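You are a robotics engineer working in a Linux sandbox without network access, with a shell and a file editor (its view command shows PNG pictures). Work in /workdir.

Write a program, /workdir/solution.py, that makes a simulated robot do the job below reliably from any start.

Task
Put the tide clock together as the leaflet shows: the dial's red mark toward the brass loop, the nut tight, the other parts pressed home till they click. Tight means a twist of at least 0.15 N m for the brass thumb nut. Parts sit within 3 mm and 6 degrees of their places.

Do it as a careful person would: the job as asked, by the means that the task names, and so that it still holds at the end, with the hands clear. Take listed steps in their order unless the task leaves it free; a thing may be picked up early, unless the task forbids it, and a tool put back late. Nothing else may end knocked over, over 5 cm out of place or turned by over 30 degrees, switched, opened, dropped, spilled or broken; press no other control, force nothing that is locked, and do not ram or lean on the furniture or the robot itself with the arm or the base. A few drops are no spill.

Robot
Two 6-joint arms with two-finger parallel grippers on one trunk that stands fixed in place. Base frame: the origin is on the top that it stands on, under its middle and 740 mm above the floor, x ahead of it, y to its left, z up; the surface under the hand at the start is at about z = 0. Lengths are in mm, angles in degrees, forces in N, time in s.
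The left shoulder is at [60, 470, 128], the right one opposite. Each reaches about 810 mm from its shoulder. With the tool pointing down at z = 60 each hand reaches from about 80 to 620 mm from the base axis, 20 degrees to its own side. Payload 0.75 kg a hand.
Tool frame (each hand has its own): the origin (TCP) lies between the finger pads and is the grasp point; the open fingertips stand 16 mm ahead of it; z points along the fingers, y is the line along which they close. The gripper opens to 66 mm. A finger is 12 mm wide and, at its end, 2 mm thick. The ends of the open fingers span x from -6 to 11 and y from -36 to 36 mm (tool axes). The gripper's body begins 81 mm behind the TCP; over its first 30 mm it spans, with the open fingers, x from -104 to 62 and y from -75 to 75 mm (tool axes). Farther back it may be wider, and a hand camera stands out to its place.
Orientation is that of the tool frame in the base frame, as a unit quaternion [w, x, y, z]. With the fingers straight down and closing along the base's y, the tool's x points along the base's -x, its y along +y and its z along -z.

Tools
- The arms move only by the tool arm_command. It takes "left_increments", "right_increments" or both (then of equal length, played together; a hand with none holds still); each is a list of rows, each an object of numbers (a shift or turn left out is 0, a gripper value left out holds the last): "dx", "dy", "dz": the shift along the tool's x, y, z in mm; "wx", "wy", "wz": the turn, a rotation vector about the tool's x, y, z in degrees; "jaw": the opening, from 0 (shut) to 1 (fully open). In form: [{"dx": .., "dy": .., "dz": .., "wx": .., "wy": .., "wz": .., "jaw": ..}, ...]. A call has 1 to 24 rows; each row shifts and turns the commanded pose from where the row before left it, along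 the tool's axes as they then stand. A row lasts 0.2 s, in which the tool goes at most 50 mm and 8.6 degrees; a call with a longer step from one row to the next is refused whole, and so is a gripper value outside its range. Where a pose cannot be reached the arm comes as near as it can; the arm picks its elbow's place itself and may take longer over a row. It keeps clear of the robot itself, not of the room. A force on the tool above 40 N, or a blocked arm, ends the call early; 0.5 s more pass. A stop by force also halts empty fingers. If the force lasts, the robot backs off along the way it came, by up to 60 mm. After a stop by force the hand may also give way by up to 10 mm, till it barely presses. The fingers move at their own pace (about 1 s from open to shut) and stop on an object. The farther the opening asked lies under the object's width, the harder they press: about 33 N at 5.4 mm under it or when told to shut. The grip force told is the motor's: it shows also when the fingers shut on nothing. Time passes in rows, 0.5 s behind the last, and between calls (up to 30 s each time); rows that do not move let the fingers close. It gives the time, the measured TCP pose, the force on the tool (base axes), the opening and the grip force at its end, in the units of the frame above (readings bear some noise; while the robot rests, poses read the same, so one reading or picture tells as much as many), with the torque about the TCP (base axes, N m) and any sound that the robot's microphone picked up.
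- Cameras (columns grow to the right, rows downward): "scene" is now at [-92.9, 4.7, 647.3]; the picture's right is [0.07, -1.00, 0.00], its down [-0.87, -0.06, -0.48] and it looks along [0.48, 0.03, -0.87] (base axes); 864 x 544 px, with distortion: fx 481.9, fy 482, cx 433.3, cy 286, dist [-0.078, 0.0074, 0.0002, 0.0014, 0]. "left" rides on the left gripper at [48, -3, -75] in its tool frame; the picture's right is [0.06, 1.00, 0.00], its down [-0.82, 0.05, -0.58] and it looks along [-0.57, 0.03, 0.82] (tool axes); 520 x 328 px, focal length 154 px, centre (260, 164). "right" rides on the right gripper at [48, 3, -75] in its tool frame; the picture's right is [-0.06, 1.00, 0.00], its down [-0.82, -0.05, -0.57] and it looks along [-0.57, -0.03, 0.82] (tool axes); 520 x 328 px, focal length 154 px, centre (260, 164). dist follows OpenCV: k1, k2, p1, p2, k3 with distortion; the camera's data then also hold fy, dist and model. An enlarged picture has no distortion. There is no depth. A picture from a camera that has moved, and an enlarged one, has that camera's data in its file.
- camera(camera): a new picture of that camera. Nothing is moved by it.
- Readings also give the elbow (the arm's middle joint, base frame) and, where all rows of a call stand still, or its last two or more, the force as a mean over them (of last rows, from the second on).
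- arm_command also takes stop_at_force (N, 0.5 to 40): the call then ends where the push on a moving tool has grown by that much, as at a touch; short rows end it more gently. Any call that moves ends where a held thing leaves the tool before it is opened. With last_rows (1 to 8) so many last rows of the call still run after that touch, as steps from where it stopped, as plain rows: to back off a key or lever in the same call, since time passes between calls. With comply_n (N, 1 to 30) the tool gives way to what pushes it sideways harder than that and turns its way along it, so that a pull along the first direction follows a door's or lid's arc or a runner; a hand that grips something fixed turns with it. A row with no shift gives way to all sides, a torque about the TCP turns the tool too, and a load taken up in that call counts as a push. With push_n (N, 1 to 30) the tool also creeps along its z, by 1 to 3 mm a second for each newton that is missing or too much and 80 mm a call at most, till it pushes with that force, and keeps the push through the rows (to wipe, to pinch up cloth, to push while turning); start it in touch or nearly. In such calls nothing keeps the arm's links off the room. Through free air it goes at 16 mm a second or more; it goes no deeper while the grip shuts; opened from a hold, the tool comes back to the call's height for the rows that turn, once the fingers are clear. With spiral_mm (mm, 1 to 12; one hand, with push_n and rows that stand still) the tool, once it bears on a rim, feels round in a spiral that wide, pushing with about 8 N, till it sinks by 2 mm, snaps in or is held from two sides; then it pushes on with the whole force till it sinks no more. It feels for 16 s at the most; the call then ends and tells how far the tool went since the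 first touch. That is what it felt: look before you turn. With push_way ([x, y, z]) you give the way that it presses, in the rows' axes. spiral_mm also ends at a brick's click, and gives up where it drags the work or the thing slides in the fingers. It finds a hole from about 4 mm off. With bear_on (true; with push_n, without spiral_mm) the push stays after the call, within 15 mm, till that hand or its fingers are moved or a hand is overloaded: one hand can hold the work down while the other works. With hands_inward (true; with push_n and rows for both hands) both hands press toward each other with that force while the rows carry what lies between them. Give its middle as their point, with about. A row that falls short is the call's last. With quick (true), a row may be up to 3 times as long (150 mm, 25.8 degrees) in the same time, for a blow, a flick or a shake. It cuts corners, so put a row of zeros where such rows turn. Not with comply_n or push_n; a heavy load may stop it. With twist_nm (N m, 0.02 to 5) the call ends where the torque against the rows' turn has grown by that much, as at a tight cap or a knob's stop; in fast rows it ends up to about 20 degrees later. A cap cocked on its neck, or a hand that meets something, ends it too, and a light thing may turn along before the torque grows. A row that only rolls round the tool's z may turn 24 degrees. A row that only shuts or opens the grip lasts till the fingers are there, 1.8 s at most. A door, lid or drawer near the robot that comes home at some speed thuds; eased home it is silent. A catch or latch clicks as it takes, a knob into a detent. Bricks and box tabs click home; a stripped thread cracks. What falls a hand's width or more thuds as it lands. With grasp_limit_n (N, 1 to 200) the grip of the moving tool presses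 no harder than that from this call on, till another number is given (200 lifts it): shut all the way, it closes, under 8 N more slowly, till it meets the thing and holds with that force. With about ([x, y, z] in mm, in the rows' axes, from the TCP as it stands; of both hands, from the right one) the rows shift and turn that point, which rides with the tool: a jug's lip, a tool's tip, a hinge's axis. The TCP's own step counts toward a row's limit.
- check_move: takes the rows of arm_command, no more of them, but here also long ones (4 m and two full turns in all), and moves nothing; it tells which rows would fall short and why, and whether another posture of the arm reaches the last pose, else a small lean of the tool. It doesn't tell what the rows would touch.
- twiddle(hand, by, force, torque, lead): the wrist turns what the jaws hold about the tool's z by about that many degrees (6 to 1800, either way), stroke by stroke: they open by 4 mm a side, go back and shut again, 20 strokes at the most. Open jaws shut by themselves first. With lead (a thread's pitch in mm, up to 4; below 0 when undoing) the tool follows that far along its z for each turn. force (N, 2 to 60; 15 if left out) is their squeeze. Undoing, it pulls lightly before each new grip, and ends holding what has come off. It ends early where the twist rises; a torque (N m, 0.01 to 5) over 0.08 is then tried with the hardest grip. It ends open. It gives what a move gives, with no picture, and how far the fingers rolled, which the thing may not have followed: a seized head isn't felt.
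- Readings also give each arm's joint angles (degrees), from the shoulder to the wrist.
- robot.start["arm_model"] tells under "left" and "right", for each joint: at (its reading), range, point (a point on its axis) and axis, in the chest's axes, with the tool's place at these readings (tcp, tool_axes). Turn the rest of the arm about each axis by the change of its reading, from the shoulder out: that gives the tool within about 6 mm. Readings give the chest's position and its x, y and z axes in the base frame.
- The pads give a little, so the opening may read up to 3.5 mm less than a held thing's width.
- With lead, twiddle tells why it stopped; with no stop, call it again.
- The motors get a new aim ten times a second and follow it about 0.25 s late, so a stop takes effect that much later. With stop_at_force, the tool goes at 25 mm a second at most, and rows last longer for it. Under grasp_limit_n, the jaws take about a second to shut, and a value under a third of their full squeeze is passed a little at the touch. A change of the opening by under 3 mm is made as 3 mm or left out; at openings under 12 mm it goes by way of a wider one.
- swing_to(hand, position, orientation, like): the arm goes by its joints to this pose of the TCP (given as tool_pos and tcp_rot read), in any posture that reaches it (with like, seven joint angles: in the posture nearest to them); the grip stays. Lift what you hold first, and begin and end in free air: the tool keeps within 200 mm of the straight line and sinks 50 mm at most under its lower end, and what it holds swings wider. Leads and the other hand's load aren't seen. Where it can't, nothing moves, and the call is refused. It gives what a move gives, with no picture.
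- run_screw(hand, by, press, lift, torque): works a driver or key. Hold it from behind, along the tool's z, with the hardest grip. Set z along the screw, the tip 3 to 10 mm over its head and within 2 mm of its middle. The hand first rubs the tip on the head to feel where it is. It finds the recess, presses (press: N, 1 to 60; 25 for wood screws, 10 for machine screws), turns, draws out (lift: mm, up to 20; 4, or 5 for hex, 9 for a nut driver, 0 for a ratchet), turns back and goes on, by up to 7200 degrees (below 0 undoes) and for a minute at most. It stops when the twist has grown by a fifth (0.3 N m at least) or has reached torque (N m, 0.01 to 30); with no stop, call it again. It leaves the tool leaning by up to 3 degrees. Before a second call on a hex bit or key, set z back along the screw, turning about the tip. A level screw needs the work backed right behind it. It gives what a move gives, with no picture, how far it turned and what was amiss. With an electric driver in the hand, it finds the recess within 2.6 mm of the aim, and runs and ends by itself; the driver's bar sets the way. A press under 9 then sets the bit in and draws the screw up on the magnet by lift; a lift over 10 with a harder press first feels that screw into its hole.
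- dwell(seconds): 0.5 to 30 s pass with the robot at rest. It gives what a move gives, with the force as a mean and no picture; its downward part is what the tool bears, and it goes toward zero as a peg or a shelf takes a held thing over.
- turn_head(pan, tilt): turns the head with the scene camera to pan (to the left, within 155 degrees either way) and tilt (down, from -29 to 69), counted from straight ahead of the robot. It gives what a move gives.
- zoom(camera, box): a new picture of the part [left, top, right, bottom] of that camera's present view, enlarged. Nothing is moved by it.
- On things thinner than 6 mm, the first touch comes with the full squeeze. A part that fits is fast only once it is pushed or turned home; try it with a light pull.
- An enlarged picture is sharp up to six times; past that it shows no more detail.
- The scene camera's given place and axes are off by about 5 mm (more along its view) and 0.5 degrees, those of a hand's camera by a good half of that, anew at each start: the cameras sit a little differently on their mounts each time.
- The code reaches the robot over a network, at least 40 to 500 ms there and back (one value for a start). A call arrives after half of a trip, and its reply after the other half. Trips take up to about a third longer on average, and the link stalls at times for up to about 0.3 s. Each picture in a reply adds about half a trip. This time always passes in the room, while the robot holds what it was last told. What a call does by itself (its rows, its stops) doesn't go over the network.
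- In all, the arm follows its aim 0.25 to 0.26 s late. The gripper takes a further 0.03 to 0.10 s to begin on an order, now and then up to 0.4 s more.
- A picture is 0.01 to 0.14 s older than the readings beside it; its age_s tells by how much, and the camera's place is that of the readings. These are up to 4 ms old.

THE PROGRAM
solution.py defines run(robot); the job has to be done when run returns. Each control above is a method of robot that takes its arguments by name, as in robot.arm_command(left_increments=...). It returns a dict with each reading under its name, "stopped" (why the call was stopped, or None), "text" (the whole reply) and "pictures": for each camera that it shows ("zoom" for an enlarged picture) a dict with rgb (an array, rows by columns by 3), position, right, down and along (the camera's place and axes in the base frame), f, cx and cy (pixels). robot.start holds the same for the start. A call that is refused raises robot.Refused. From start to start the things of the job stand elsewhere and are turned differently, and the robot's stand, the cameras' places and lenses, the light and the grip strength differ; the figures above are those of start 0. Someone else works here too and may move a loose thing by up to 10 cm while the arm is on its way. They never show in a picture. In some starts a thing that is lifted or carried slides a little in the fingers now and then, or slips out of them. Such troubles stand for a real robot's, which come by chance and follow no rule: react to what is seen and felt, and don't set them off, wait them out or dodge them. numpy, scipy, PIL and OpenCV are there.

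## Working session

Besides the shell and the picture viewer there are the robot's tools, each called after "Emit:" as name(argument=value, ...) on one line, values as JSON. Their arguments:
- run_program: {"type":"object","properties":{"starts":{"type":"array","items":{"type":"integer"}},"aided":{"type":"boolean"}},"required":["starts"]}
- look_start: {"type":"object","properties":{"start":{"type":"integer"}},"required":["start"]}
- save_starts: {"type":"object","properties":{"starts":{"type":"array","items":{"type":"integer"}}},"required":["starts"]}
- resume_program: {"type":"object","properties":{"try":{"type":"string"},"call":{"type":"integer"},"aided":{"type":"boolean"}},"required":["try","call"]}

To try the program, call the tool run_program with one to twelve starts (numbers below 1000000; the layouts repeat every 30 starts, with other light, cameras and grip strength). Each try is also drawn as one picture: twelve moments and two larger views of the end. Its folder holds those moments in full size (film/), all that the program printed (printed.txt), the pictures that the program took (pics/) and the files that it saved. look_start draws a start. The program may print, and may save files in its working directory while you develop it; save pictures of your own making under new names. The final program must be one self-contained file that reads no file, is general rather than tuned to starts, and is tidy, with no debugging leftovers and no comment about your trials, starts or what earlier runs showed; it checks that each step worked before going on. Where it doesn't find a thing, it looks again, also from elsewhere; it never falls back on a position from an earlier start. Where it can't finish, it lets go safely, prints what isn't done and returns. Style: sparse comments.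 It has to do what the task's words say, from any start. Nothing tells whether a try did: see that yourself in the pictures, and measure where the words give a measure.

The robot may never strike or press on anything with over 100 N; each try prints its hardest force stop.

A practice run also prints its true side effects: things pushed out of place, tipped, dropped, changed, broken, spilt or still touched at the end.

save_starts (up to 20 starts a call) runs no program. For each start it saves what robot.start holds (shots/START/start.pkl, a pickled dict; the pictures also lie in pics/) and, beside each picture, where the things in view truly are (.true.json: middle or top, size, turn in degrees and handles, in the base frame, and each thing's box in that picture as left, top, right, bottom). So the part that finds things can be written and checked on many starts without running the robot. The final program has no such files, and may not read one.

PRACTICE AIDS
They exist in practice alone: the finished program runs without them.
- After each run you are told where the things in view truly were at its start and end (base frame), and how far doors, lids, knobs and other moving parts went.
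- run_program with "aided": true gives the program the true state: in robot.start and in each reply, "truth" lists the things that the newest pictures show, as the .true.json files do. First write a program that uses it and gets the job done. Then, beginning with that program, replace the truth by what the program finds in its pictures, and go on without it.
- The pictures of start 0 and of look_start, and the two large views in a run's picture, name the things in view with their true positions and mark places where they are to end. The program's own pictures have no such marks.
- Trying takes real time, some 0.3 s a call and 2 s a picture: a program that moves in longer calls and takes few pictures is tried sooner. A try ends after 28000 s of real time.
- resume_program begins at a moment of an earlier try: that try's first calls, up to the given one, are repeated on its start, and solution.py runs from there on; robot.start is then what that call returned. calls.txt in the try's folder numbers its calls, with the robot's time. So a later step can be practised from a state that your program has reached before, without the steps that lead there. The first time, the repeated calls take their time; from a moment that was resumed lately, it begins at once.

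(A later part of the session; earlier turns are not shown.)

```bash
cd /workdir && wc -l src/*.py dbg.py && cat src/a_geom.py src/b_shape.py src/c_parts.py
```

```text
   73 src/a_geom.py
  103 src/b_shape.py
  126 src/c_parts.py
  158 src/d_view.py
   68 src/d_wmap.py
   83 src/e_belief.py
  251 src/f_arm.py
  171 src/g_eye.py
  196 src/h_bench.py
  423 src/i_job.py
   78 dbg.py
 1730 total
"""Puts the tide clock together: cell, movement, dial, nut, hand, rim."""
from collections import namedtuple
from itertools import product

import cv2
import numpy as np
from scipy.optimize import linprog
from scipy.spatial.transform import Rotation

X, Y, Z = np.eye(3)


def rot(v):
    return cv2.Rodrigues(np.asarray(v, float))[0]


def rotvec(R):
    return Rotation.from_matrix(R).as_rotvec()


def frame(p=(0, 0, 0), R=None, yaw=0.0):
    T = np.eye(4)
    T[:3, :3] = rot(Z * np.radians(yaw)) if R is None else R
    T[:3, 3] = p
    return T


def inv(T):
    return frame(-T[:3, :3].T @ T[:3, 3], T[:3, :3].T)


def apply(T, P):
    return np.asarray(P, float) @ T[:3, :3].T + T[:3, 3]


def nudged(T, d):
    """T shifted by d[:3] and turned by d[3:] about its own origin, in base axes."""
    return frame(T[:3, 3] + d[:3], rot(d[3:]) @ T[:3, :3])


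def offset(A, B):
    """The nudge that takes B to A."""
    return np.r_[A[:3, 3] - B[:3, 3], rotvec(A[:3, :3] @ B[:3, :3].T)]


def down(p, yaw):
    """The tool at p with its fingers straight down."""
    return frame(p, yaw=yaw) @ np.diag([-1.0, 1, -1, 1])


def raised(T, dz):
    return frame(T[:3, 3] + Z * dz, T[:3, :3])


def yaw_of(T):
    return np.degrees(np.arctan2(T[1, 0] - T[0, 1], T[0, 0] + T[1, 1]))


def tilt_of(T):
    return np.degrees(np.arccos(np.clip(T[2, 2], -1, 1)))


def wrap(angle, period=360.0):
    return (angle + period / 2) % period - period / 2


def unit(v):
    return v / np.maximum(np.linalg.norm(v, axis=-1, keepdims=True), 1e-12)


def spread(xy, z, tilt, yaw):
    return np.r_[xy, xy, z, np.radians([tilt, tilt, yaw])]


# ---------------------------------------------------------------- edge models

# What the inner side of an edge looks like beside its outer side.
DARK, LIGHT, RED, BLUE, GOLD, WARM, ANY = range(7)


class Shape:
    """Edge samples and upright solids of a part, in the part's own frame."""

    def __init__(self):
        self.rows, self.rods, self.blocks, self.tubes = [], [], [], []
        self.table = None

    def add(self, P, along, out, n1, n2, kind, drawn):
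        P = np.atleast_2d(P)
        cols = [np.broadcast_to(v, P.shape) for v in (P, along, out, n1, n2)]
        self.rows.append(np.hstack(cols + [np.tile([kind, drawn], (len(P), 1))]))
        self.table = None

    def line(self, a, b, out, kind, n, faces=None):
        a, b = np.array(a, float), np.array(b, float)
        s = (np.arange(n)[:, None] + 1.0) / (n + 1)
        self.add(a + s * (b - a), unit(b - a), out, *(faces or (Z, Z)), kind, faces is None)

    def polygon(self, corners, z, kind, n):
        """A flat outline, counter-clockwise."""
        for a, b in zip(corners, corners[1:] + corners[:1]):
            self.line((*a, z), (*b, z), unit(np.array([b[1] - a[1], a[0] - b[0], 0.0])), kind, n)

    def circle(self, r, centre, kind, n, side=1, face=1, drawn=False, axis=Z):
        """A cylinder's rim: side -1 for a bore, face -1 for its lower end."""
        a = (np.arange(n)[:, None] + 0.5) * 2 * np.pi / n
        u = np.roll(axis, 1)
        radial = np.cos(a) * u + np.sin(a) * np.cross(axis, u)
        out = side * radial + (0 if drawn else face * axis)
        self.add(centre + r * radial, np.cross(axis, radial), out, face * axis, side * radial, kind, drawn)

    def rod(self, r, a, b, kind, n):
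        self.rods.append((r, np.array(a, float), np.array(b, float), kind, n))

    def block(self, lo, hi, kind=None, n=(3, 3, 1)):
        lo, hi = np.minimum(lo, hi), np.maximum(lo, hi)
        self.blocks.append((lo, hi))
        if kind is None:
            return
        for i in range(3):
            j, k = (i + 1) % 3, (i + 2) % 3
            for sj in (-1, 1):
                for sk in (-1, 1):
                    a = lo.astype(float)
                    a[j], a[k] = (hi if sj > 0 else lo)[j], (hi if sk > 0 else lo)[k]
                    b = a.copy()
                    b[i] = hi[i]
                    faces = sj * np.eye(3)[j], sk * np.eye(3)[k]
                    self.line(a, b, faces[0] + faces[1], kind, n[i], faces)

    def tube(self, r_in, r_out, z0, z1):
        self.tubes.append((r_in, r_out, z0, z1))

    def top(self, P):
        """The height of the solids over each point, or -inf."""
        xy, r = P[:, :2], np.hypot(P[:, 0], P[:, 1])
        return np.max([np.where(((xy > lo[:2]) & (xy < hi[:2])).all(1), hi[2], -np.inf) for lo, hi in self.blocks]
                      + [np.where((r >= r_in) & (r < r_out), z1, -np.inf) for r_in, r_out, _, z1 in self.tubes], axis=0)

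    def hides(self, P, eye, margin=0.0):
        ray = eye - P
        ray[:, 2] = np.maximum(ray[:, 2], 1e-3)
        hidden = np.zeros(len(P), bool)

        def crossing(z0, z1):
            h = np.linspace(z0, z1, 2 + int((z1 - z0) / 1.5))[:, None] - P[:, 2]
            return P[:, :2] + (h / ray[:, 2])[..., None] * ray[:, :2], h > 0.5

        for lo, hi in self.blocks:
            xy, above = crossing(lo[2], hi[2])
            hidden |= (above & ((xy > lo[:2] - margin) & (xy < hi[:2] + margin)).all(-1)).any(0)
        for r_in, r_out, z0, z1 in self.tubes:
            xy, above = crossing(z0, z1)
            r = np.linalg.norm(xy, axis=-1)
            hidden |= (above & (r > r_in - margin - (r_in == 0)) & (r < r_out + margin)).any(0)
        return hidden

    def samples(self, eye):
        """Points, tangents, outward directions, kinds, and which of them show from eye."""
        if self.table is None:
            self.table = np.vstack(self.rows)
        rows = [self.table]
        for r, a, b, kind, n in self.rods:
            axis = unit(b - a)
            to_eye = eye - a - axis * ((eye - a) @ axis)
            c = min(r / np.linalg.norm(to_eye), 1.0)
            for side in (-1, 1):
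                out = c * unit(to_eye) + side * np.sqrt(1 - c * c) * np.cross(axis, unit(to_eye))
                P = a + (np.arange(n)[:, None] + 1.0) / (n + 1) * (b - a) + r * out
                rows.append(np.hstack([P, np.tile(np.r_[axis, out, to_eye, to_eye, kind, 1], (n, 1))]))
        t = np.vstack(rows)
        P, sight = t[:, :3], eye - t[:, :3]
        f1, f2 = (t[:, 9:12] * sight).sum(1) > 0, (t[:, 12:15] * sight).sum(1) > 0
        shows = np.where(t[:, 16] > 0, f1, f1 != f2) & ~self.hides(P, eye, -0.25)
        return P, t[:, 3:6], t[:, 6:9], t[:, 15].astype(int), shows



# ---------------------------------------------------------------- the kit's outlines
# Each frame lies under the part's axis, the cell's on it. The loop, the red mark and the
# hand's tip lie toward +y, the cell's gold end toward +x.

SIDES = (-1, 1)


def case_shape(bare=True):
    s = Shape()
    s.tube(0, 74.4, 10.4, 11.4)
    s.tube(74.4, 85, 0, 36)
    s.tube(74.4, 79, 36, 41)
    s.circle(85, Z * 36, WARM, 90)
    s.circle(85, Z * 4, WARM, 90, face=-1)
    for r, side, n in ((15.8, 1, 28), (8.9, -1, 16)):
        s.circle(r, np.array([0, 99, 32.8]), GOLD, n, side)
        s.circle(r, np.array([0, 99, 28.2]), GOLD, n, side, -1)
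    if not bare:
        return s
    s.circle(74.4, Z * 41, LIGHT, 90, side=-1, drawn=True)
    s.block((-26, 43, 11.4), (26, 58, 12.6))
    for a in SIDES:
        for b in SIDES:
            s.block((a * 27.7, b * 16.2, 11.4), (a * 30.9, b * 30.9, 17.6), DARK, (1, 5, 1))
            s.block((a * 16.2, b * 27.7, 11.4), (a * 30.9, b * 30.9, 17.6), DARK, (5, 1, 1))
            s.block((a * 15.1, 50.5 + b * 7.5, 11.4), (a * 20.9, 50.5 + b * 10.3, 17.2), DARK, (2, 1, 1))
        s.block((a * 26.3, 43.5, 11.4), (a * 29.3, 57.5, 23))
        s.polygon([(a * 38 + u * 6.1, 47.5 + v * 6.1) for u, v in ((-1, -1), (1, -1), (1, 1), (-1, 1))], 11.4, BLUE, 4)
        for z, face in ((12.6, Z), (11.4, -Z)):
            s.line((-14, 50.5 + a * 7.5, z), (14, 50.5 + a * 7.5, z), a * Y + face, DARK, 8, (face, a * Y))
    return s


def cell_shape():
    s, axis = Shape(), np.zeros(3)
    s.block((-25, -5, -5), (23.6, 5, 5))
    s.rod(6.8, axis - X * 25, axis + X * 8.9, BLUE, 16)
    s.rod(6.8, axis + X * 8.9, axis + X * 23.6, GOLD, 7)
    s.circle(6.8, axis - X * 25, BLUE, 24, face=-1, axis=X)
    s.circle(6.8, axis + X * 23.6, GOLD, 24, axis=X)
    a = np.linspace(0, 2 * np.pi, 24, endpoint=False)[:, None]
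    radial = np.cos(a) * Y + np.sin(a) * Z
    s.add(axis + X * 8.9 + 6.8 * radial, np.cross(X, radial), X, radial, radial, BLUE, True)
    return s


def movement_shape():
    s = Shape()
    s.block((-26.75, -26.75, 0.2), (26.75, 26.75, 16.9), DARK, (16, 16, 4))
    s.tube(0, 3.9, 17, 37.3)
    s.tube(0, 2, 37.3, 46)
    s.rod(3.9, Z * 17, Z * 37.3, GOLD, 8)
    s.circle(3.9, Z * 17, GOLD, 14, face=-1)
    s.circle(3.9, Z * 37.3, GOLD, 14)
    s.rod(2, Z * 39, Z * 45.6, ANY, 3)
    return s


def dial_shape():
    s = Shape()
    s.tube(0, 73, 0, 3.2)
    s.tube(0, 11.8, 3.2, 12)
    s.circle(70.8, Z * 3.2, DARK, 72, drawn=True)
    s.circle(69.7, Z * 3.2, DARK, 72, side=-1, drawn=True)
    s.polygon([(-11.65, 45.1), (11.65, 45.1), (0, 69.7)], 3.2, RED, 10)
    s.circle(11.8, Z * 12, GOLD, 32)
    s.circle(11.8, Z * 3.2, GOLD, 32, face=-1)
    s.rod(11.8, Z * 3.2, Z * 12, GOLD, 2)
    s.circle(4.35, Z * 12, ANY, 16, side=-1, drawn=True)
    return s


def nut_shape():
    s = Shape()
    s.tube(0, 13.5, 0, 7.5)
    s.circle(13.5, Z * 7.5, ANY, 72)
    s.circle(13.5, Z * 0, ANY, 72, face=-1)
    s.rod(13.5, Z * 0, Z * 8, ANY, 2)
    s.circle(4.3, Z * 8, ANY, 28, side=-1, drawn=True)
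    return s


def hand_shape():
    s = Shape()
    s.tube(0, 7.4, 0, 11.4)
    s.block((-3, -20, 0), (3, 58, 1.3))
    s.circle(7.4, Z * 11.4, RED, 28)
    s.circle(7.4, Z * 0, RED, 28, face=-1)
    s.rod(7.4, Z * 0, Z * 11.4, RED, 3)
    for a in SIDES:
        s.line((a * 4.1, 8, 1.3), (a * 1.4, 58.2, 1.3), a * X, RED, 22)
        s.line((a * 3.5, -8, 1.3), (a * 5.2, -20, 1.3), a * X, RED, 6)
    s.line((-5.2, -20, 1.3), (5.2, -20, 1.3), -Y, RED, 6)
    s.line((-0.6, 58.2, 1.3), (0.6, 58.2, 1.3), Y, RED, 2)
    return s


def rim_shape():
    s = Shape()
    s.tube(76, 84, 7, 15)
    s.circle(86, Z * 16, BLUE, 90)
    s.circle(85.85, Z * 0, BLUE, 90, face=-1)
    s.circle(75.9, Z * 18, BLUE, 90, side=-1)
    s.circle(73.9, Z * 5.8, BLUE, 90, side=-1, face=-1)
    return s


def finger_shape(opening):
    """The outline of both fingers as the hand's camera sees it, in the tool frame."""
    s = Shape()
    for a in SIDES:
        tip, inner, back, top, heel = ((x, a * (opening / 2 + y), z) for x, y, z in (
            (8.28, 2.1, 15.84), (8.28, 0, 15.84), (-1.57, 0, 15.74), (14.44, 15.7, -15), (-12, 2.7, -15)))
        for p, q, out, n in ((tip, top, X + Z, 14), (tip, inner, X + Z, 2),
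                             (inner, back, Z - a * Y, 10), (back, heel, -X - a * Y, 14)):
            s.line(p, q, out, DARK, n, (-Z, Z))
    return s


def finger_hulls(opening):
    lower = [(9.5, -0.7, 16.5), (9.5, 3, 16.5), (-3, -0.7, 16.5), (15.5, 17, -14), (-14, 2, -15),
             (-26, 5, -50), (20, 32, -40), (-26, 32, -50)]
    upper = [(23, 2, -25), (23, 32, -25), (23, 2, -62), (23, 32, -62), (-20, 4, -50), (-20, 32, -50)]
    return [(np.array(P) + Y * opening / 2) * (1, a, 1) for a in SIDES for P in (lower, upper)]
```

```bash
cd /workdir && cat src/d_view.py src/d_wmap.py src/e_belief.py
```

```text
# ---------------------------------------------------------------- pictures

CHANNELS = np.array([[-1 / 3, -1 / 3, -1 / 3], [1 / 3, 1 / 3, 1 / 3], [1, -0.5, -0.5],
                     [-1, 0, 1], [0.3, 0.7, -1], [1, 0, -1]], np.float32)


def camera_pose(pic):
    R = np.array([pic["right"], pic["down"], pic["along"]], float).T
    return frame(pic["position"], Rotation.from_matrix(R).as_matrix())


class View:
    """A picture, with the best known pose of its camera and what stands in the way."""

    def __init__(self, pic, T=None):
        self.rgb = np.asarray(pic["rgb"], np.float32)
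        self.h, self.w = self.rgb.shape[:2]
        self.f = np.array([pic["f"], pic.get("fy", pic["f"])])
        self.centre = np.array([pic["cx"], pic["cy"]]) - 0.5
        self.dist = pic.get("dist")
        self.T = camera_pose(pic) if T is None else T
        self.mask = np.zeros((self.h, self.w), np.uint8)
        self.smooth = cv2.GaussianBlur(self.rgb, (0, 0), 0.7)

    def project(self, P):
        C = apply(inv(self.T), P)
        xy = C[..., :2] / np.maximum(C[..., 2:], 1e-3)
        if self.dist is not None:
            k1, k2, p1, p2 = self.dist[:4]
            x, y = np.clip(xy[..., 0], -2, 2), np.clip(xy[..., 1], -2, 2)
            r2 = x * x + y * y
            g = 1 + k1 * r2 + k2 * r2 * r2
            xy = np.stack([x * g + 2 * p1 * x * y + p2 * (r2 + 2 * x * x),
                           y * g + 2 * p2 * x * y + p1 * (r2 + 2 * y * y)], -1)
        return xy * self.f + self.centre

    def scale(self, p):
        """Pixels per mm at p."""
        return self.f[0] / max(apply(inv(self.T), p)[2], 20.0)

    def free(self, uv, border=3):
        u, v = np.round(uv).astype(int).T
        inside = (u >= border) & (u < self.w - border) & (v >= border) & (v < self.h - border)
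        return inside & (self.mask[v.clip(0, self.h - 1), u.clip(0, self.w - 1)] == 0)

    def blank(self, P):
        """Leaves out the convex hull of the points P."""
        uv = self.project(P).clip(-20000, 20000)
        cv2.fillConvexPoly(self.mask, cv2.convexHull(np.round(uv).astype(np.int32)), 1)

    def outline(self, shape, T, others=()):
        """The visible samples of a shape at T: base points, pixels, outward normals, kinds."""
        eye = self.T[:3, 3]
        P, along, out, kind, shows = shape.samples(apply(inv(T), eye))
        P, along, out = apply(T, P), along @ T[:3, :3].T, out @ T[:3, :3].T
        for other, To in others:
            shows &= ~other.hides(apply(inv(To), P), apply(inv(To), eye), 1.0)
        uv = self.project(P)
        normal = unit(self.project(P + 0.1 * along) - uv)[:, ::-1] * [1, -1]
        normal *= np.where(((self.project(P + 0.1 * out) - uv) * normal).sum(1) < 0, -1, 1)[:, None]
        keep = shows & self.free(uv)
        return P[keep], uv[keep], normal[keep], kind[keep]

    def edges(self, uv, normal, kind, radius):
        """For each sample, the distance along its normal to the best edge, and that edge's worth."""
        s = np.arange(-np.ceil(radius) - 3, np.ceil(radius) + 3.1, 0.5)
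        line = uv[:, None] + s[None, :, None] * normal[:, None]
        tangent = (normal[:, ::-1] * [1, -1])[:, None]
        rgb = sum(cv2.remap(self.smooth, (line + k * tangent).astype(np.float32), None,
                            cv2.INTER_LINEAR, borderMode=cv2.BORDER_REPLICATE) for k in (-1.5, 0, 1.5)) / 3
        lg = np.log(rgb + 14)
        step = lg[:, :-6] - lg[:, 6:]
        signed = np.einsum("nsc,nc->ns", step, CHANNELS[np.minimum(kind, WARM)])
        strength = np.where((kind == ANY)[:, None], 0.7 * np.linalg.norm(step, axis=2), signed)
        slope = np.linalg.norm(rgb[:, 2:-4] - rgb[:, 4:-2], axis=2)
        s = s[3:-3]
        mid = slope[:, 1:-1]
        peak = (mid >= slope[:, :-2]) & (mid > slope[:, 2:])
        worth = np.tanh(np.maximum(strength[:, 1:-1] - 0.04, 0) / 0.3) * peak
        i = np.argmax(worth * np.exp(-0.7 * (s[1:-1] / radius) ** 2), axis=1)
        n = np.arange(len(uv))
        a, b, c = slope[n, i], slope[n, i + 1], slope[n, i + 2]
        fine = np.clip(0.5 * (a - c) / np.minimum(a - 2 * b + c, -1e-6), -0.5, 0.5)
        return s[i + 1] + 0.5 * fine, worth[n, i]

    def jacobian(self, P, normal, origin):
        """Pixels along the normals for a nudge of the points P about origin."""
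        uv = self.project(P)
        g = np.stack([((self.project(P + 0.05 * e) - uv) * normal).sum(1) / 0.05 for e in np.eye(3)], 1)
        return np.hstack([g, np.cross(P - origin, g)])


class Fit:
    """What pictures say about a pose: rows @ (nudge of T) = values, each with unit noise."""

    def __init__(self, T, rows=np.zeros((0, 6)), values=(), kinds=(), misses=()):
        self.T, self.rows, self.values, self.kinds = T, rows, np.array(values), np.array(kinds)
        self.met = np.abs(misses) < 3
        self.support = self.met.mean() if len(misses) else 0.0
        self.merit = np.sum(1 / (1 + np.square(misses) / 4) - 0.3)

    def share(self, kind, unseen=0.0):
        """The support among the edges of one kind, or unseen if too few of them show."""
        met = self.met[self.kinds == kind]
        return met.mean() if len(met) > 5 else unseen


def search(view, shape, starts, reach, others=()):
    """Slides the outline of each start over the picture to where it matches; gives the poses, the best first."""
    px = view.scale(starts[0][:3, 3])
    k = min(1.0, 0.9 / px, 45 / (reach * px))
    small = cv2.resize(view.rgb, None, fx=k, fy=k, interpolation=cv2.INTER_AREA)
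    lg = np.log(cv2.GaussianBlur(small, (0, 0), 0.9) + 14)
    n = int(np.ceil(reach * px * k))
    gx, gy = (np.pad(cv2.Sobel(lg, cv2.CV_32F, *d) * 0.4, ((n, n + 1), (n, n + 1), (0, 0))) for d in ((1, 0), (0, 1)))
    matches = [(-np.inf, starts[len(starts) // 2])]
    for T in starts:
        _, uv, normal, kind = view.outline(shape, T, others)
        if len(uv) < 8:
            continue
        pick = np.unique(np.linspace(0, len(uv) - 1, 160).astype(int))
        total = np.zeros((2 * n + 1, 2 * n + 1), np.float32)
        for (u, v), (nu, nv), kd in zip(np.round((uv[pick] + 0.5) * k - 0.5).astype(int),
                                        normal[pick].astype(np.float32), kind[pick]):
            box = np.s_[v:v + 2 * n + 1, u:u + 2 * n + 1]
            g = -nu * gx[box] - nv * gy[box]
            total += np.tanh((0.5 * np.sqrt((g * g).sum(2)) if kd == ANY else g @ CHANNELS[kd]) / 0.3)
        v, u = np.unravel_index(np.argmax(total), total.shape)
        middle = T[:3, 3].copy()
        aim = view.project(middle) + (np.array([u, v]) - n) / k
        for _ in range(3):
            here = view.project(middle)
            J = np.stack([view.project(middle + e) - here for e in (X, Y)], 1)
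            middle[:2] += np.linalg.lstsq(J, aim - here, rcond=None)[0]
        matches.append(((total[v, u] / len(pick) - 0.15) * len(uv), frame(middle, T[:3, :3])))
    return [T for _, T in sorted(matches, key=lambda match: -match[0])]


def fit(view, shape, T, prior, cov, others=(), radii=(3, 2, 1.4, 1, 0.6)):
    """Draws a shape onto the edges in the view, starting at T; cov says how well prior is known."""
    stiff = np.linalg.inv(cov + np.diag(spread(0.01, 0.01, 0.01, 0.01) ** 2))
    for radius in radii:
        P, uv, normal, kind = view.outline(shape, T, others)
        if len(P) < 8:
            return Fit(T)
        px = view.scale(T[:3, 3])
        r, noise = max(radius * px, 2.0), np.hypot(0.35, 0.07 * px)
        d, worth = view.edges(uv, normal, kind, r)
        J, d = view.jacobian(P, normal, T[:3, 3]) / noise, d / noise
        step = np.zeros(6)
        for width in (0.6, 0.45, 0.3, 0.3):
            w = min(0.5, 40 / len(d)) * worth / (1 + ((d - J @ step) / max(width * r / noise, 1.5)) ** 2) ** 2
            step = np.linalg.solve(J.T @ (w[:, None] * J) + stiff, J.T @ (w * d) + stiff @ offset(prior, T))
        T = nudged(T, step)
    left = d - J @ step
    Q, rows = np.linalg.qr(np.sqrt(w)[:, None] * J)
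    return Fit(T, rows, Q.T @ (np.sqrt(w) * left), kind, np.where(worth > 0.15, left, np.inf))


class Map:
    """A view laid flat on the table: its colours beside the table's, and the room between things."""
    CELL, LEVEL = 2.5, 6.0
    CORNER, SIZE = np.array([-60.0, -480.0]), (272, 456)

    def __init__(self, view):
        self.eye = view.T[:3, 3]
        self.xy = self.CORNER + self.CELL * np.stack(np.indices(self.SIZE), -1)
        points = np.concatenate([self.xy, np.full((*self.SIZE, 1), self.LEVEL)], -1)
        uv = view.project(points).clip(-5000, 5000).astype(np.float32)
        self.seen = view.free(uv.reshape(-1, 2)).reshape(self.SIZE) & (apply(inv(view.T), points)[..., 2] > 20)
        rgb = cv2.remap(view.smooth, uv, None, cv2.INTER_LINEAR)
        lg = np.log(rgb + 8)
        middle = self.seen & (np.abs(self.xy - (240, 50)) < (200, 400)).all(-1)
        lg -= np.median(lg[middle], axis=0) if middle.any() else 0
        r, g, b = np.moveaxis(lg, -1, 0)
        light, tint = lg.mean(-1), lg.std(-1)
        slope = np.hypot(cv2.Sobel(light, cv2.CV_32F, 1, 0), cv2.Sobel(light, cv2.CV_32F, 0, 1)) / 8
        self.colours = {name: np.clip(v, 0, 1) * self.seen for name, v in dict(
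            blue=(b - r - 0.2) / 0.2, warm=(r - b - 0.25) / 0.2, dark=(-light - 0.45) / 0.3,
            red=np.minimum(r - g - 0.3, r + b - 2 * g - 0.1) / 0.2,
            brass=np.maximum((r - b - 0.25) / 0.2, (rgb[..., :2].min(-1) - 235) / 10),
            edge=np.maximum(b - r - 0.2, r - b - 0.25) / 0.2,
            odd=np.maximum.reduce([(tint - 0.07) / 0.05, (slope - 0.05) / 0.04, (-light - 0.7) / 0.2])).items()}

    def cells(self, P):
        """The cells in which the points P show."""
        flat = self.eye + (P - self.eye) * (self.eye[2] - self.LEVEL) / (self.eye[2] - P[..., 2:])
        return np.round((flat[..., :2] - self.CORNER) / self.CELL).astype(np.int32).clip(0, np.subtract(self.SIZE, 1))

    def point(self, xy, z):
        """The point at height z that shows at xy."""
        return self.eye + (np.r_[xy, self.LEVEL] - self.eye) * (self.eye[2] - z) / (self.eye[2] - self.LEVEL)

    def cover(self, P):
        """The cells that the convex hull of the points P hides, with a small border."""
        mask = np.zeros(self.SIZE, np.uint8)
        cv2.fillConvexPoly(mask, cv2.convexHull(self.cells(P)[:, ::-1].copy()), 1)
        return cv2.dilate(mask, np.ones((7, 7), np.uint8)) > 0

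    def ring(self, colour, r_in, r_out):
        n = int(r_out / self.CELL) + 1
        r = self.CELL * np.hypot(*np.mgrid[-n:n + 1, -n:n + 1])
        kernel = ((r >= r_in) & (r <= r_out)).astype(np.float32)
        return cv2.filter2D(self.colours[colour], -1, kernel / kernel.sum(), borderType=cv2.BORDER_CONSTANT)

    def candidates(self, rings, taken=()):
        """The places that best match rings of (colour, r_in, r_out, share); a share below 0 speaks against."""
        score = np.ones(self.SIZE, np.float32)
        for colour, r_in, r_out, share in rings:
            amount = np.minimum(self.ring(colour, r_in, r_out) / abs(share), 1)
            score *= amount if share > 0 else 1 - amount
        for P in taken:
            score[self.cover(P)] *= 0.25
        score, places = cv2.GaussianBlur(score, (0, 0), 1.2), []
        while len(places) < 5 and score.max() > 0.08:
            places.append(self.xy[np.unravel_index(np.argmax(score), self.SIZE)])
            score[np.linalg.norm(self.xy - places[-1], axis=-1) < max(25, 0.6 * rings[0][2])] = 0
        return places

    def room(self, own=None):
        """For each cell, the distance to the nearest thing other than the one with the points own."""
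        free = self.seen & (self.colours["odd"] < 0.5)
        if own is not None:
            free |= self.cover(own)
        return cv2.distanceTransform(free.astype(np.uint8), cv2.DIST_L2, 5) * self.CELL


# ---------------------------------------------------------------- what is where

def about(p, origin):
    """Turns a nudge about p into the same nudge about origin."""
    M = np.eye(6)
    M[:3, 3:] = np.cross(np.eye(3), origin - p).T
    return M


class Belief:
    """One Kalman filter for the arms' errors, the cameras' places and the parts' poses."""

    def __init__(self):
        self.P, self.members = np.zeros((0, 0)), []

    def enrol(self, member, n):
        self.members.append(member)
        self.P = np.pad(self.P, (0, n))
        return slice(len(self.P) - n, len(self.P))

    def loosen(self, slot, sigma, keep=1.0):
        self.P[slot] *= keep
        self.P[:, slot] *= keep
        self.P[slot, slot] += np.diag(np.square(sigma))

    def between(self, body, camera):
        origin = body.T[:3, 3]
        return body.jacobian(origin) - camera.jacobian(origin)

    def doubt(self, body, camera):
        H = self.between(body, camera)
        return H @ self.P @ H.T

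    def weigh(self, body, camera, found):
        A = found.rows
        H, y = A @ self.between(body, camera), found.values + A @ offset(found.T, body.T)
        S = H @ self.P @ H.T + np.eye(len(A)) + (A * spread(0.1, 0.2, 0.08, 0.08) ** 2) @ A.T
        return H, y, np.linalg.inv(S)

    def surprise(self, body, camera, found):
        _, y, W = self.weigh(body, camera, found)
        return y @ W @ y

    def learn(self, body, camera, found):
        H, y, W = self.weigh(body, camera, found)
        gain = self.P @ H.T @ W
        self.P -= gain @ H @ self.P
        self.P = (self.P + self.P.T) / 2
        change = gain @ y
        for member in self.members:
            member.correct(change[member.slot])


class Body:
    """A part or a camera. It rides on its parent, if it has one."""

    def __init__(self, belief, T, sigma, parent=None):
        self.belief, self.slot = belief, belief.enrol(self, 6)
        self.put(T, sigma, parent)

    def put(self, local, sigma, parent=None):
        self.local, self.parent = local, parent
        self.belief.loosen(self.slot, sigma, keep=0.0)

    def correct(self, d):
        self.local = nudged(self.local, d)

    def shake(self, sigma, pivot=None):
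        """Allows that it has moved on its parent, turning about pivot or about its own origin."""
        M = np.eye(6) if pivot is None else about(pivot, self.local[:3, 3])
        self.belief.P[self.slot, self.slot] += (M * np.square(sigma)) @ M.T

    @property
    def T(self):
        return self.parent.T @ self.local if self.parent else self.local

    def jacobian(self, origin):
        J = self.parent.jacobian(origin) if self.parent else np.zeros((6, len(self.belief.P)))
        R = self.parent.T[:3, :3] if self.parent else np.eye(3)
        J[:, self.slot] = about(self.T[:3, 3], origin) @ np.kron(np.eye(2), R)
        return J
```

```bash
cd /workdir && cat src/f_arm.py src/g_eye.py
```

```text
# ---------------------------------------------------------------- arms

class Trouble(Exception):
    """A step did not work."""


class Link:
    """The robot's controls. Every reply brings the arms up to date, and its clicks are counted."""

    def __init__(self, robot):
        self.robot, self.start, self.arms, self.clicks = robot, robot.start, [], 0

    def __call__(self, control, **arguments):
        try:
            reply = getattr(self.robot, control)(**arguments)
        except self.robot.Refused as refusal:
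            raise Trouble(f"{control} was refused: {refusal}")
        sounds = " ".join(line for line in reply["text"].split("\n") if line.startswith("heard"))
        self.clicks += "snap" in sounds or "click" in sounds
        for arm in self.arms:
            if arm.side + "_tool_pos" in reply:
                arm.read(reply)
        return reply


class Chain:
    """The kinematics of one arm."""
    JOINTS = [0, 1, 3, 4, 5, 6]

    def __init__(self, start, side):
        model, chest = start["arm_model"][side], np.array(start["chest position"])
        self.at, self.range = (np.radians(np.array(model[k], float)[self.JOINTS]) for k in ("at", "range"))
        self.points = np.array(model["point"])[self.JOINTS] + chest
        self.axes = unit(np.array(model["axis"], float)[self.JOINTS])
        self.tool = frame(model["tcp"] + chest, Rotation.from_matrix(np.transpose(model["tool_axes"])).as_matrix())

    def forward(self, q):
        """The tool's pose and its nudge for a turn of each joint."""
        T, axes, points = np.eye(4), [], []
        for axis, point, angle in zip(self.axes, self.points, q - self.at):
            axes.append(T[:3, :3] @ axis)
            points.append(apply(T, point))
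            R = rot(axis * angle)
            T = T @ frame(point - R @ point, R)
        T = T @ self.tool
        return T, np.hstack([np.cross(axes, T[:3, 3] - points), axes]).T

    def margin(self, q):
        return min((q - self.range[:, 0]).min(), (self.range[:, 1] - q).min())

    def inverse(self, goal, q):
        """The joint angles for goal that lie nearest to q, or None."""
        for _ in range(40):
            T, J = self.forward(q)
            step = np.linalg.lstsq(J, offset(goal, T), rcond=None)[0]
            q = q + step * min(1.0, 0.3 / max(np.abs(step).max(), 1e-9))
            if np.abs(step).max() < 1e-6:
                return q
        return None


class Arm:
    """Knows where the tool truly is, and moves it with allowance for the joints' friction."""
    PLAY = np.radians([0.22, 0.63, 0.37, 0.2, 0.2, 0.35])
    FINE = np.radians([0.04, 0.11, 0.15, 0.11, 0.15, 0.11])
    THRIFT = np.array([1.2, 0.8, 3.5, 0.6, 1.0, 1.5]) / np.radians(1)
    STIFFNESS = np.array([3.0, 4.1, 4.1, 0.8, 1.3, 0.5]) * 1000 / np.radians(1)
    STRAY = spread(0.35, 0.3, 0.12, 0.1)
    SPAN = 598.0
    JAW = 66.0

    def __init__(self, link, belief, side):
        self.link, self.belief, self.side = link, belief, side
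        self.chain = Chain(link.start, side)
        self.shoulder = frame(self.chain.points[1])
        self.sense = np.sign(self.chain.axes[5] @ self.chain.tool[:3, 2])
        # Errors of the joints' zeros, of the shoulder's pose, and what strays with the posture.
        self.errors, self.slot = np.zeros(18), belief.enrol(self, 18)
        belief.loosen(self.slot, np.r_[np.radians([0.8, 0.6, 0.6, 2.5, 2, 2.5]), spread(5, 2, 0.3, 0.01), self.STRAY])
        self.q, self.lag = self.chain.at, np.zeros(6)
        self.read(link.start)
        self.aim = self.q
        link.arms.append(self)

    def correct(self, d):
        self.errors += d

    def stand(self):
        return nudged(self.shoulder, self.errors[6:12]) @ inv(self.shoulder)

    def jacobian(self, origin):
        J, T = np.zeros((6, len(self.belief.P))), self.T
        Jq = self.chain.forward(self.q + self.errors[:6])[1]
        tool = about(T[:3, 3], origin)
        J[:, self.slot] = np.hstack([tool @ Jq, about(self.shoulder[:3, 3], origin), tool])
        return J

    @property
    def T(self):
        return nudged(self.stand() @ self.chain.forward(self.q + self.errors[:6])[0], self.errors[12:])

    @property
    def twist(self):
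        """How far the last joint has rolled the tool about its z."""
        return self.sense * np.degrees(self.q[5])

    @property
    def roll_torque(self):
        return -self.torque @ self.told[:3, 2]

    def hover(self, p, twist=0.0):
        """The pose at p with the fingers straight down and that twist."""
        way = np.subtract(p, self.shoulder[:3, 3])
        return down(p, np.degrees(np.arctan2(way[1], way[0])) - twist)

    def span(self, T):
        return np.linalg.norm(apply(T, (0, 0, -200)) - self.shoulder[:3, 3])

    def within_reach(self, T):
        """T, drawn toward the shoulder as far as need be."""
        way = unit((self.shoulder[:3, 3] - T[:3, 3]) * (1, 1, 0))
        poses = (frame(T[:3, 3] + d * way, T[:3, :3]) for d in range(0, 400, 4))
        return next((pose for pose in poses if self.joints(pose) is not None), T)

    def hulls(self):
        """Clouds of points round the gripper's body and the links."""
        cube = np.array([(x, y, z) for x in SIDES for y in SIDES for z in SIDES])
        wrist, shoulder = apply(self.T, (0, 0, -200)), self.shoulder[:3, 3]
        body = apply(self.T, cube * (83, 75, 35) + (-21, 0, -110))
        return [body] + [np.vstack([a + 36 * cube, b + 36 * cube])
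                         for a, b in ((body.mean(0), wrist), (wrist, self.elbow), (self.elbow, shoulder))]

    def joints(self, goal):
        """The readings at which the tool is truly at goal, or None if it can't get there."""
        goal = inv(self.stand()) @ nudged(goal, -self.errors[12:])
        if self.span(goal) > self.SPAN:
            return None
        wrist = apply(goal, (0, 0, -200)) - self.shoulder[:3, 3]
        q = np.array([self.chain.axes[0, 2] * np.arctan2(wrist[1], wrist[0]), 0.3, 1.3, 0, np.pi - 1.6, 0])
        T, J = self.chain.forward(q)
        q[5] = offset(goal, T)[3:] @ J[3:, 5]
        q = self.chain.inverse(goal, q)
        if q is None:
            return None
        q = wrap(q - self.errors[:6], 2 * np.pi)
        return q if self.chain.margin(q) > np.radians(2) else None

    def read(self, reply):
        w, x, y, z = reply[self.side + "_tcp_rot"]
        self.told = frame(reply[self.side + "_tool_pos"], Rotation.from_quat([x, y, z, w]).as_matrix())
        self.opening = reply[self.side + "_grip_width"]
        self.force, self.torque = np.array(reply[self.side + "_force"]), np.array(reply[self.side + "_ft_torque"])
        self.elbow = np.array(reply[self.side + "_elbow"])
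        self.follow(self.told, np.radians(reply[self.side + "_joint angles"])[Chain.JOINTS])

    def follow(self, told, guess):
        q = self.chain.inverse(told, guess)
        q = guess if q is None else q
        keep = np.exp(-np.linalg.norm(q - self.q) / 0.6)
        self.errors[12:] *= keep
        self.belief.loosen(slice(self.slot.stop - 6, self.slot.stop), self.STRAY * np.sqrt(1 - keep ** 2), keep)
        self.q = q

    def send(self, rows):
        for i in range(0, len(rows), 24):
            stopped = self.link("arm_command", **{self.side + "_increments": rows[i:i + 24]})["stopped"]
            if stopped:
                self.aim = self.q
                raise Trouble(stopped)

    def rows(self, path):
        """Rows along a list of commanded poses, rounded as the robot rounds them."""
        T, rows = self.chain.forward(self.aim)[0], []
        for goal in path:
            step = inv(T) @ goal
            shift, turn = np.round(step[:3, 3], 1), np.round(np.degrees(rotvec(step[:3, :3])), 2)
            rows.append(row(*shift, *turn))
            T = T @ frame(shift, rot(np.radians(turn)))
        return rows, T

    def path(self, start, wish, pace):
        """Poses from the joint angles start on, in an arc round the shoulder."""
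        hub = self.shoulder[:3, 3]
        a, b = (self.chain.forward(q)[0][:3, 3] - hub for q in (start, start + wish))
        turn = np.degrees(np.abs(wish[[1, 2, 4]].sum()) + np.abs(wish[[0, 3, 5]]).sum())
        n = int(np.ceil(max(1.2 * np.linalg.norm(b - a) / pace, turn / 8, 1)))
        ends = np.array([(np.hypot(*p[:2]), np.arctan2(p[1], p[0]), p[2]) for p in (a, b)])
        poses = []
        for s in np.linspace(0, 1, n + 1):
            r, angle, z = (1 - s) * ends[0] + s * ends[1]
            poses.append(frame(hub + (r * np.cos(angle), r * np.sin(angle), z), self.chain.forward(start + s * wish)[0][:3, :3]))
        return poses

    def glide(self, wish, pace=35.0, load=0.0):
        """Turns the joints by wish, first through their dead bands; load is a push downward on top of that."""
        before = self.q
        start = self.q - self.lag + self.PLAY * np.tanh(wish / self.FINE)
        start -= self.chain.forward(self.q)[1][2] * load / self.STIFFNESS
        path = self.path(start, wish, pace)
        rows, end = self.rows(path)
        self.aim = start + wish + np.linalg.lstsq(self.chain.forward(start + wish)[1], offset(end, path[-1]), rcond=None)[0]
        self.send(rows + [row()])
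        if not load and self.force[2] < 4:
            way = np.sign(wish) * ((self.q - before) * np.sign(wish) > np.radians(0.08)) * (np.abs(wish) > self.FINE)
            off = self.q - self.aim
            self.lag += 0.8 * (np.where(way, off + way * self.PLAY, np.clip(self.lag, off - self.PLAY, off + self.PLAY)) - self.lag)

    def go(self, goal, pace=35.0):
        q = self.joints(goal)
        if q is None:
            raise Trouble(f"the {self.side} arm can't reach its goal")
        self.glide(q - self.q, pace)

    def jaws(self, opening):
        self.send([dict(jaw=float(np.clip(opening / self.JAW, 0, 1)))])

    def roll(self, angle):
        """Turns the tool about its z alone."""
        n = int(np.ceil(abs(angle) / 24)) or 1
        each = round(angle / n, 2)
        self.aim = self.aim + np.radians(n * each) * self.sense * np.eye(6)[5]
        self.send([row(wz=each)] * n)

    def step(self, goal, tip=np.eye(4), load=0.0):
        """One small move that brings tip, a pose that rides on the tool, toward goal."""
        here = self.T @ tip
        miss = offset(goal, here)
        far = np.linalg.norm(miss[3:]) > np.radians(1.5) or np.linalg.norm(miss[:3]) > 5
        scale = spread(0.5, 1.0, 0.5 if far else 1.5, 0.5)
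        A = about(self.T[:3, 3], here[:3, 3]) @ self.chain.forward(self.q)[1] / scale[:, None]
        thrift = np.diag((self.THRIFT * (0.2 if far else 1)) ** 2)
        self.glide(np.linalg.solve(A.T @ A + thrift, A.T @ (miss / scale)), 10.0, load)

    def settle(self, goal, tip=np.eye(4), within=0.5, height=1.2):
        """Steps until tip is at goal; says False if it doesn't get there or comes to bear on something."""
        blocked = 0
        for n in range(16):
            miss = offset(goal, self.T @ tip)
            if np.hypot(*miss[:2]) < within + 0.03 * n and abs(miss[2]) < height and np.linalg.norm(miss[3:]) < np.radians(1.5):
                return True
            blocked = blocked + 1 if self.force[2] > 5 and miss[2] < -height else 0
            if blocked == 3:
                break
            self.step(goal, tip)
        return False


def row(dx=0.0, dy=0.0, dz=0.0, wx=0.0, wy=0.0, wz=0.0):
    return dict(dx=float(dx), dy=float(dy), dz=float(dz), wx=float(wx), wy=float(wy), wz=float(wz))


class Head:
    """The scene camera's place as it is told."""

    def __init__(self, belief, T):
        self.belief, self.T = belief, T

    def jacobian(self, origin):
        return np.zeros((6, len(self.belief.P)))


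class Eye(Body):
    """A camera, on the head or on an arm."""

    def __init__(self, link, belief, name, arm=None):
        self.link, self.name, self.arm = link, name, arm
        self.whole = View(link.start["pictures"][name])
        if arm:
            super().__init__(belief, inv(arm.told) @ self.whole.T, spread(2.5, 3.5, 0.3, 0.3), arm)
        else:
            super().__init__(belief, frame(), spread(5, 6, 0.6, 0.6), Head(belief, self.whole.T))

    def picture(self):
        pic = self.link("camera", camera=self.name)["pictures"][self.name]
        if not self.arm:
            self.parent.T = camera_pose(pic)
        return View(pic, self.T)

    def zoom(self, P, margin):
        """An enlarged picture of the points P, or None if they are out of sight."""
        self.whole.T = self.T
        P = P[apply(inv(self.T), P)[:, 2] > 25]
        if not len(P):
            return None
        uv, size = self.whole.project(P), np.array([self.whole.w, self.whole.h])
        pad = margin * self.whole.scale(P.mean(0))
        lo, hi = np.maximum(uv.min(0) - pad, 0), np.minimum(uv.max(0) + pad, size)
        if (hi - lo).min() < 4:
            return None
        half = size / 2 * np.clip(((hi - lo) / size).max(), 1 / 6, 1)
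        middle = np.clip((lo + hi) / 2, half, size - half)
        box = [float(v) for v in (*(middle - half), *(middle + half))]
        pic = self.link("zoom", camera=self.name, box=box)["pictures"]["zoom"]
        return View(pic, self.T)

    def find_fingers(self):
        """Learns from the open fingers where the camera truly sits on the hand."""
        arm, shape = self.arm, finger_shape(self.arm.opening)
        view = self.zoom(apply(arm.T, [(0, -36, 16), (0, 36, 16), (14, 0, -15), (-12, 0, -15)]), 10)
        found = fit(view, shape, arm.T, arm.T, self.belief.doubt(arm, self), radii=(6, 4, 3, 2, 1.4, 1, 0.6))
        if found.support > 0.6:
            self.belief.learn(arm, self, found)
        return found.support > 0.6


# ---------------------------------------------------------------- the parts

TIP = np.array([3.0, 0, 15.8])


def pointing(p, yaw, lean=0.0):
    """The tool with its fingertips at p; lean tips the wrist toward the tool's +x."""
    return down(np.add(p, Z * 5 * abs(np.sin(np.radians(lean)))), yaw) @ frame(R=rot(-Y * np.radians(lean))) @ frame(-TIP)


class Part(Body):
    """A part of the clock.

    rings: how it shows on the Map, at the height level; mark: the kind of edge that tells it from other things;
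    width and pinches: across the fingers, and where their tips hold it; gap: how much wider they open to let go;
    period: the turn that maps it onto itself (0 if round); seat: its place in the case;
    gates: heights over the seat, each just above where it could catch; rest: where it lies before it is made fast;
    droop and wobble: how it hangs in the fingers, and how much that varies about the tool's axes.
    """
    foot, gap, carry, twist, period, mark, clicks = 0.0, 12.0, 72.0, 0.0, 360, ANY, True
    yaws, leans, droop, wobble = (0, 180), (0, 10, -10, 18, -18), 0.0, (0.5, 1.0, 0.4)

    def __init__(self, belief):
        super().__init__(belief, frame(), spread(1, 1, 1, 1))
        self.known = self.handled = self.fast = False
        grid = np.mgrid[-90:91:3, -90:91:3, :1].reshape(3, -1).T
        self.sole = grid[np.isfinite(self.shape.top(grid))]

    def points(self):
        return apply(self.T, self.shape.samples(np.array([9.0, 9, 500]))[0])

    def hull(self):
        a = np.linspace(0, 2 * np.pi, 16, endpoint=False)
        return apply(self.T, [(self.radius * np.cos(t), self.radius * np.sin(t), z - self.foot)
                              for t in a for z in (0, self.height)])

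    def aloft(self, T):
        return raised(T, max(self.carry + self.foot - T[2, 3], 0))

    def grips(self):
        """The ways to hold it: a cost, and the tool's pose in the part's frame."""
        return [((lean / 12) ** 2 + self.hiding(yaw), frame(yaw=yaw) @ pointing(pinch, 0, lean))
                for yaw in self.yaws for pinch in self.pinches for lean in self.leans]

    def hiding(self, yaw):
        return 0.0

    def turns(self):
        """The turns of the part that are as good as one another on its seat."""
        return [frame(yaw=yaw) for yaw in range(0, 360, self.period or 20)]


class Case(Part):
    name, shape, mark = "case", case_shape(), GOLD
    rings, level = [("warm", 0, 80, 1), ("warm", 105, 125, -1)], 22
    radius, height = 115, 41

    def close(self):
        """From now on the dial hides what is inside."""
        self.shape, self.rings, self.level = case_shape(bare=False), [("edge", 76, 86, 1), ("blue", 20, 66, 0.3)], 38


class Cell(Part):
    name, shape, mark = "cell", cell_shape(), GOLD
    rings, level = [("blue", 0, 9, 0.8), ("warm", 8, 26, 0.06), ("blue", 27, 36, -0.4)], 8
    radius, height, foot, width, pinches, gap = 27, 14, 7.0, 13.6, [(0, 0, -4)], 6
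    seat, gates, rest, top = (0, 50.5, 19.6), (13,), 6.5, 6.8

    def turns(self):
        """Rolled a little, so that the hand leans away from the case's wall."""
        return [frame(R=rot(X * np.radians(angle))) for angle in (10, 18)]


class Movement(Part):
    name, shape, mark, period, yaws = "movement", movement_shape(), GOLD, 90, (0, 90, 180, 270)
    rings, level = [("dark", 8, 25, 1), ("dark", 46, 56, -1), ("warm", 0, 30, 0.03)], 10
    radius, height, width, pinches = 38, 47, 53.5, [(0, 0, 5)]
    seat, gates, rest, top = (0, 0, 11.4), (9,), 0.8, 17


class Pointer(Part):
    """A part that is held by a round hub, best with its mark in sight between the fingers."""
    yaws = (50, 70, 90, 110, 130, 230, 250, 270, 290, 310)

    def hiding(self, yaw):
        return (wrap(yaw - 90, 180) / 25) ** 2


class Dial(Pointer):
    name, shape, mark, clicks = "dial", dial_shape(), RED, False
    rings, level = [("blue", 20, 66, 0.3), ("warm", 0, 10, 0.7), ("blue", 80, 95, -0.5)], 8
    radius, height, width, pinches = 73, 12, 23.7, [(0, 0, 5)]
    seat, gates, rest = (0, 0, 28.8), (32, 22.5), 0


class Nut(Part):
    name, shape, clicks, period, yaws, leans = "nut", nut_shape(), False, 0, range(0, 360, 20), (0,)
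    rings, level = [("brass", 0, 13, 0.5), ("odd", 0, 16, 0.6), ("odd", 23, 30, -1), ("blue", 0, 25, -0.15)], 5
    radius, height, width, pinches = 14, 8, 27, [(-2, 0, 1.5)]
    seat, gates, rest, pitch, twist = (0, 0, 41.1), (19, 10), 7.4, 1.25, -150


class Hand(Pointer):
    name, shape, mark = "hand", hand_shape(), RED
    rings, level = [("red", 0, 8, 1), ("red", 10, 40, 0.04), ("red", 14, 22, -0.8)], 6
    radius, height, width, pinches = 59, 12, 14.9, [(0, 0, 3)]
    seat, gates, rest, top = (0, 0, 50.3), (10,), 1, 11.4


class Rim(Part):
    name, shape, mark, period, yaws = "rim", rim_shape(), BLUE, 0, range(0, 360, 20)
    rings, level = [("blue", 76, 86, 1), ("blue", 30, 62, -0.6)], 10
    radius, height, width, pinches, gap, carry = 86, 18, 12, [(0, 80, 7), (0, -80, 7)], 8, 84
    seat, gates, rest, top = (0, 0, 36), (8,), 1, 18
    droop, wobble = 3.7, (1.2, 1.0, 1.5)
```

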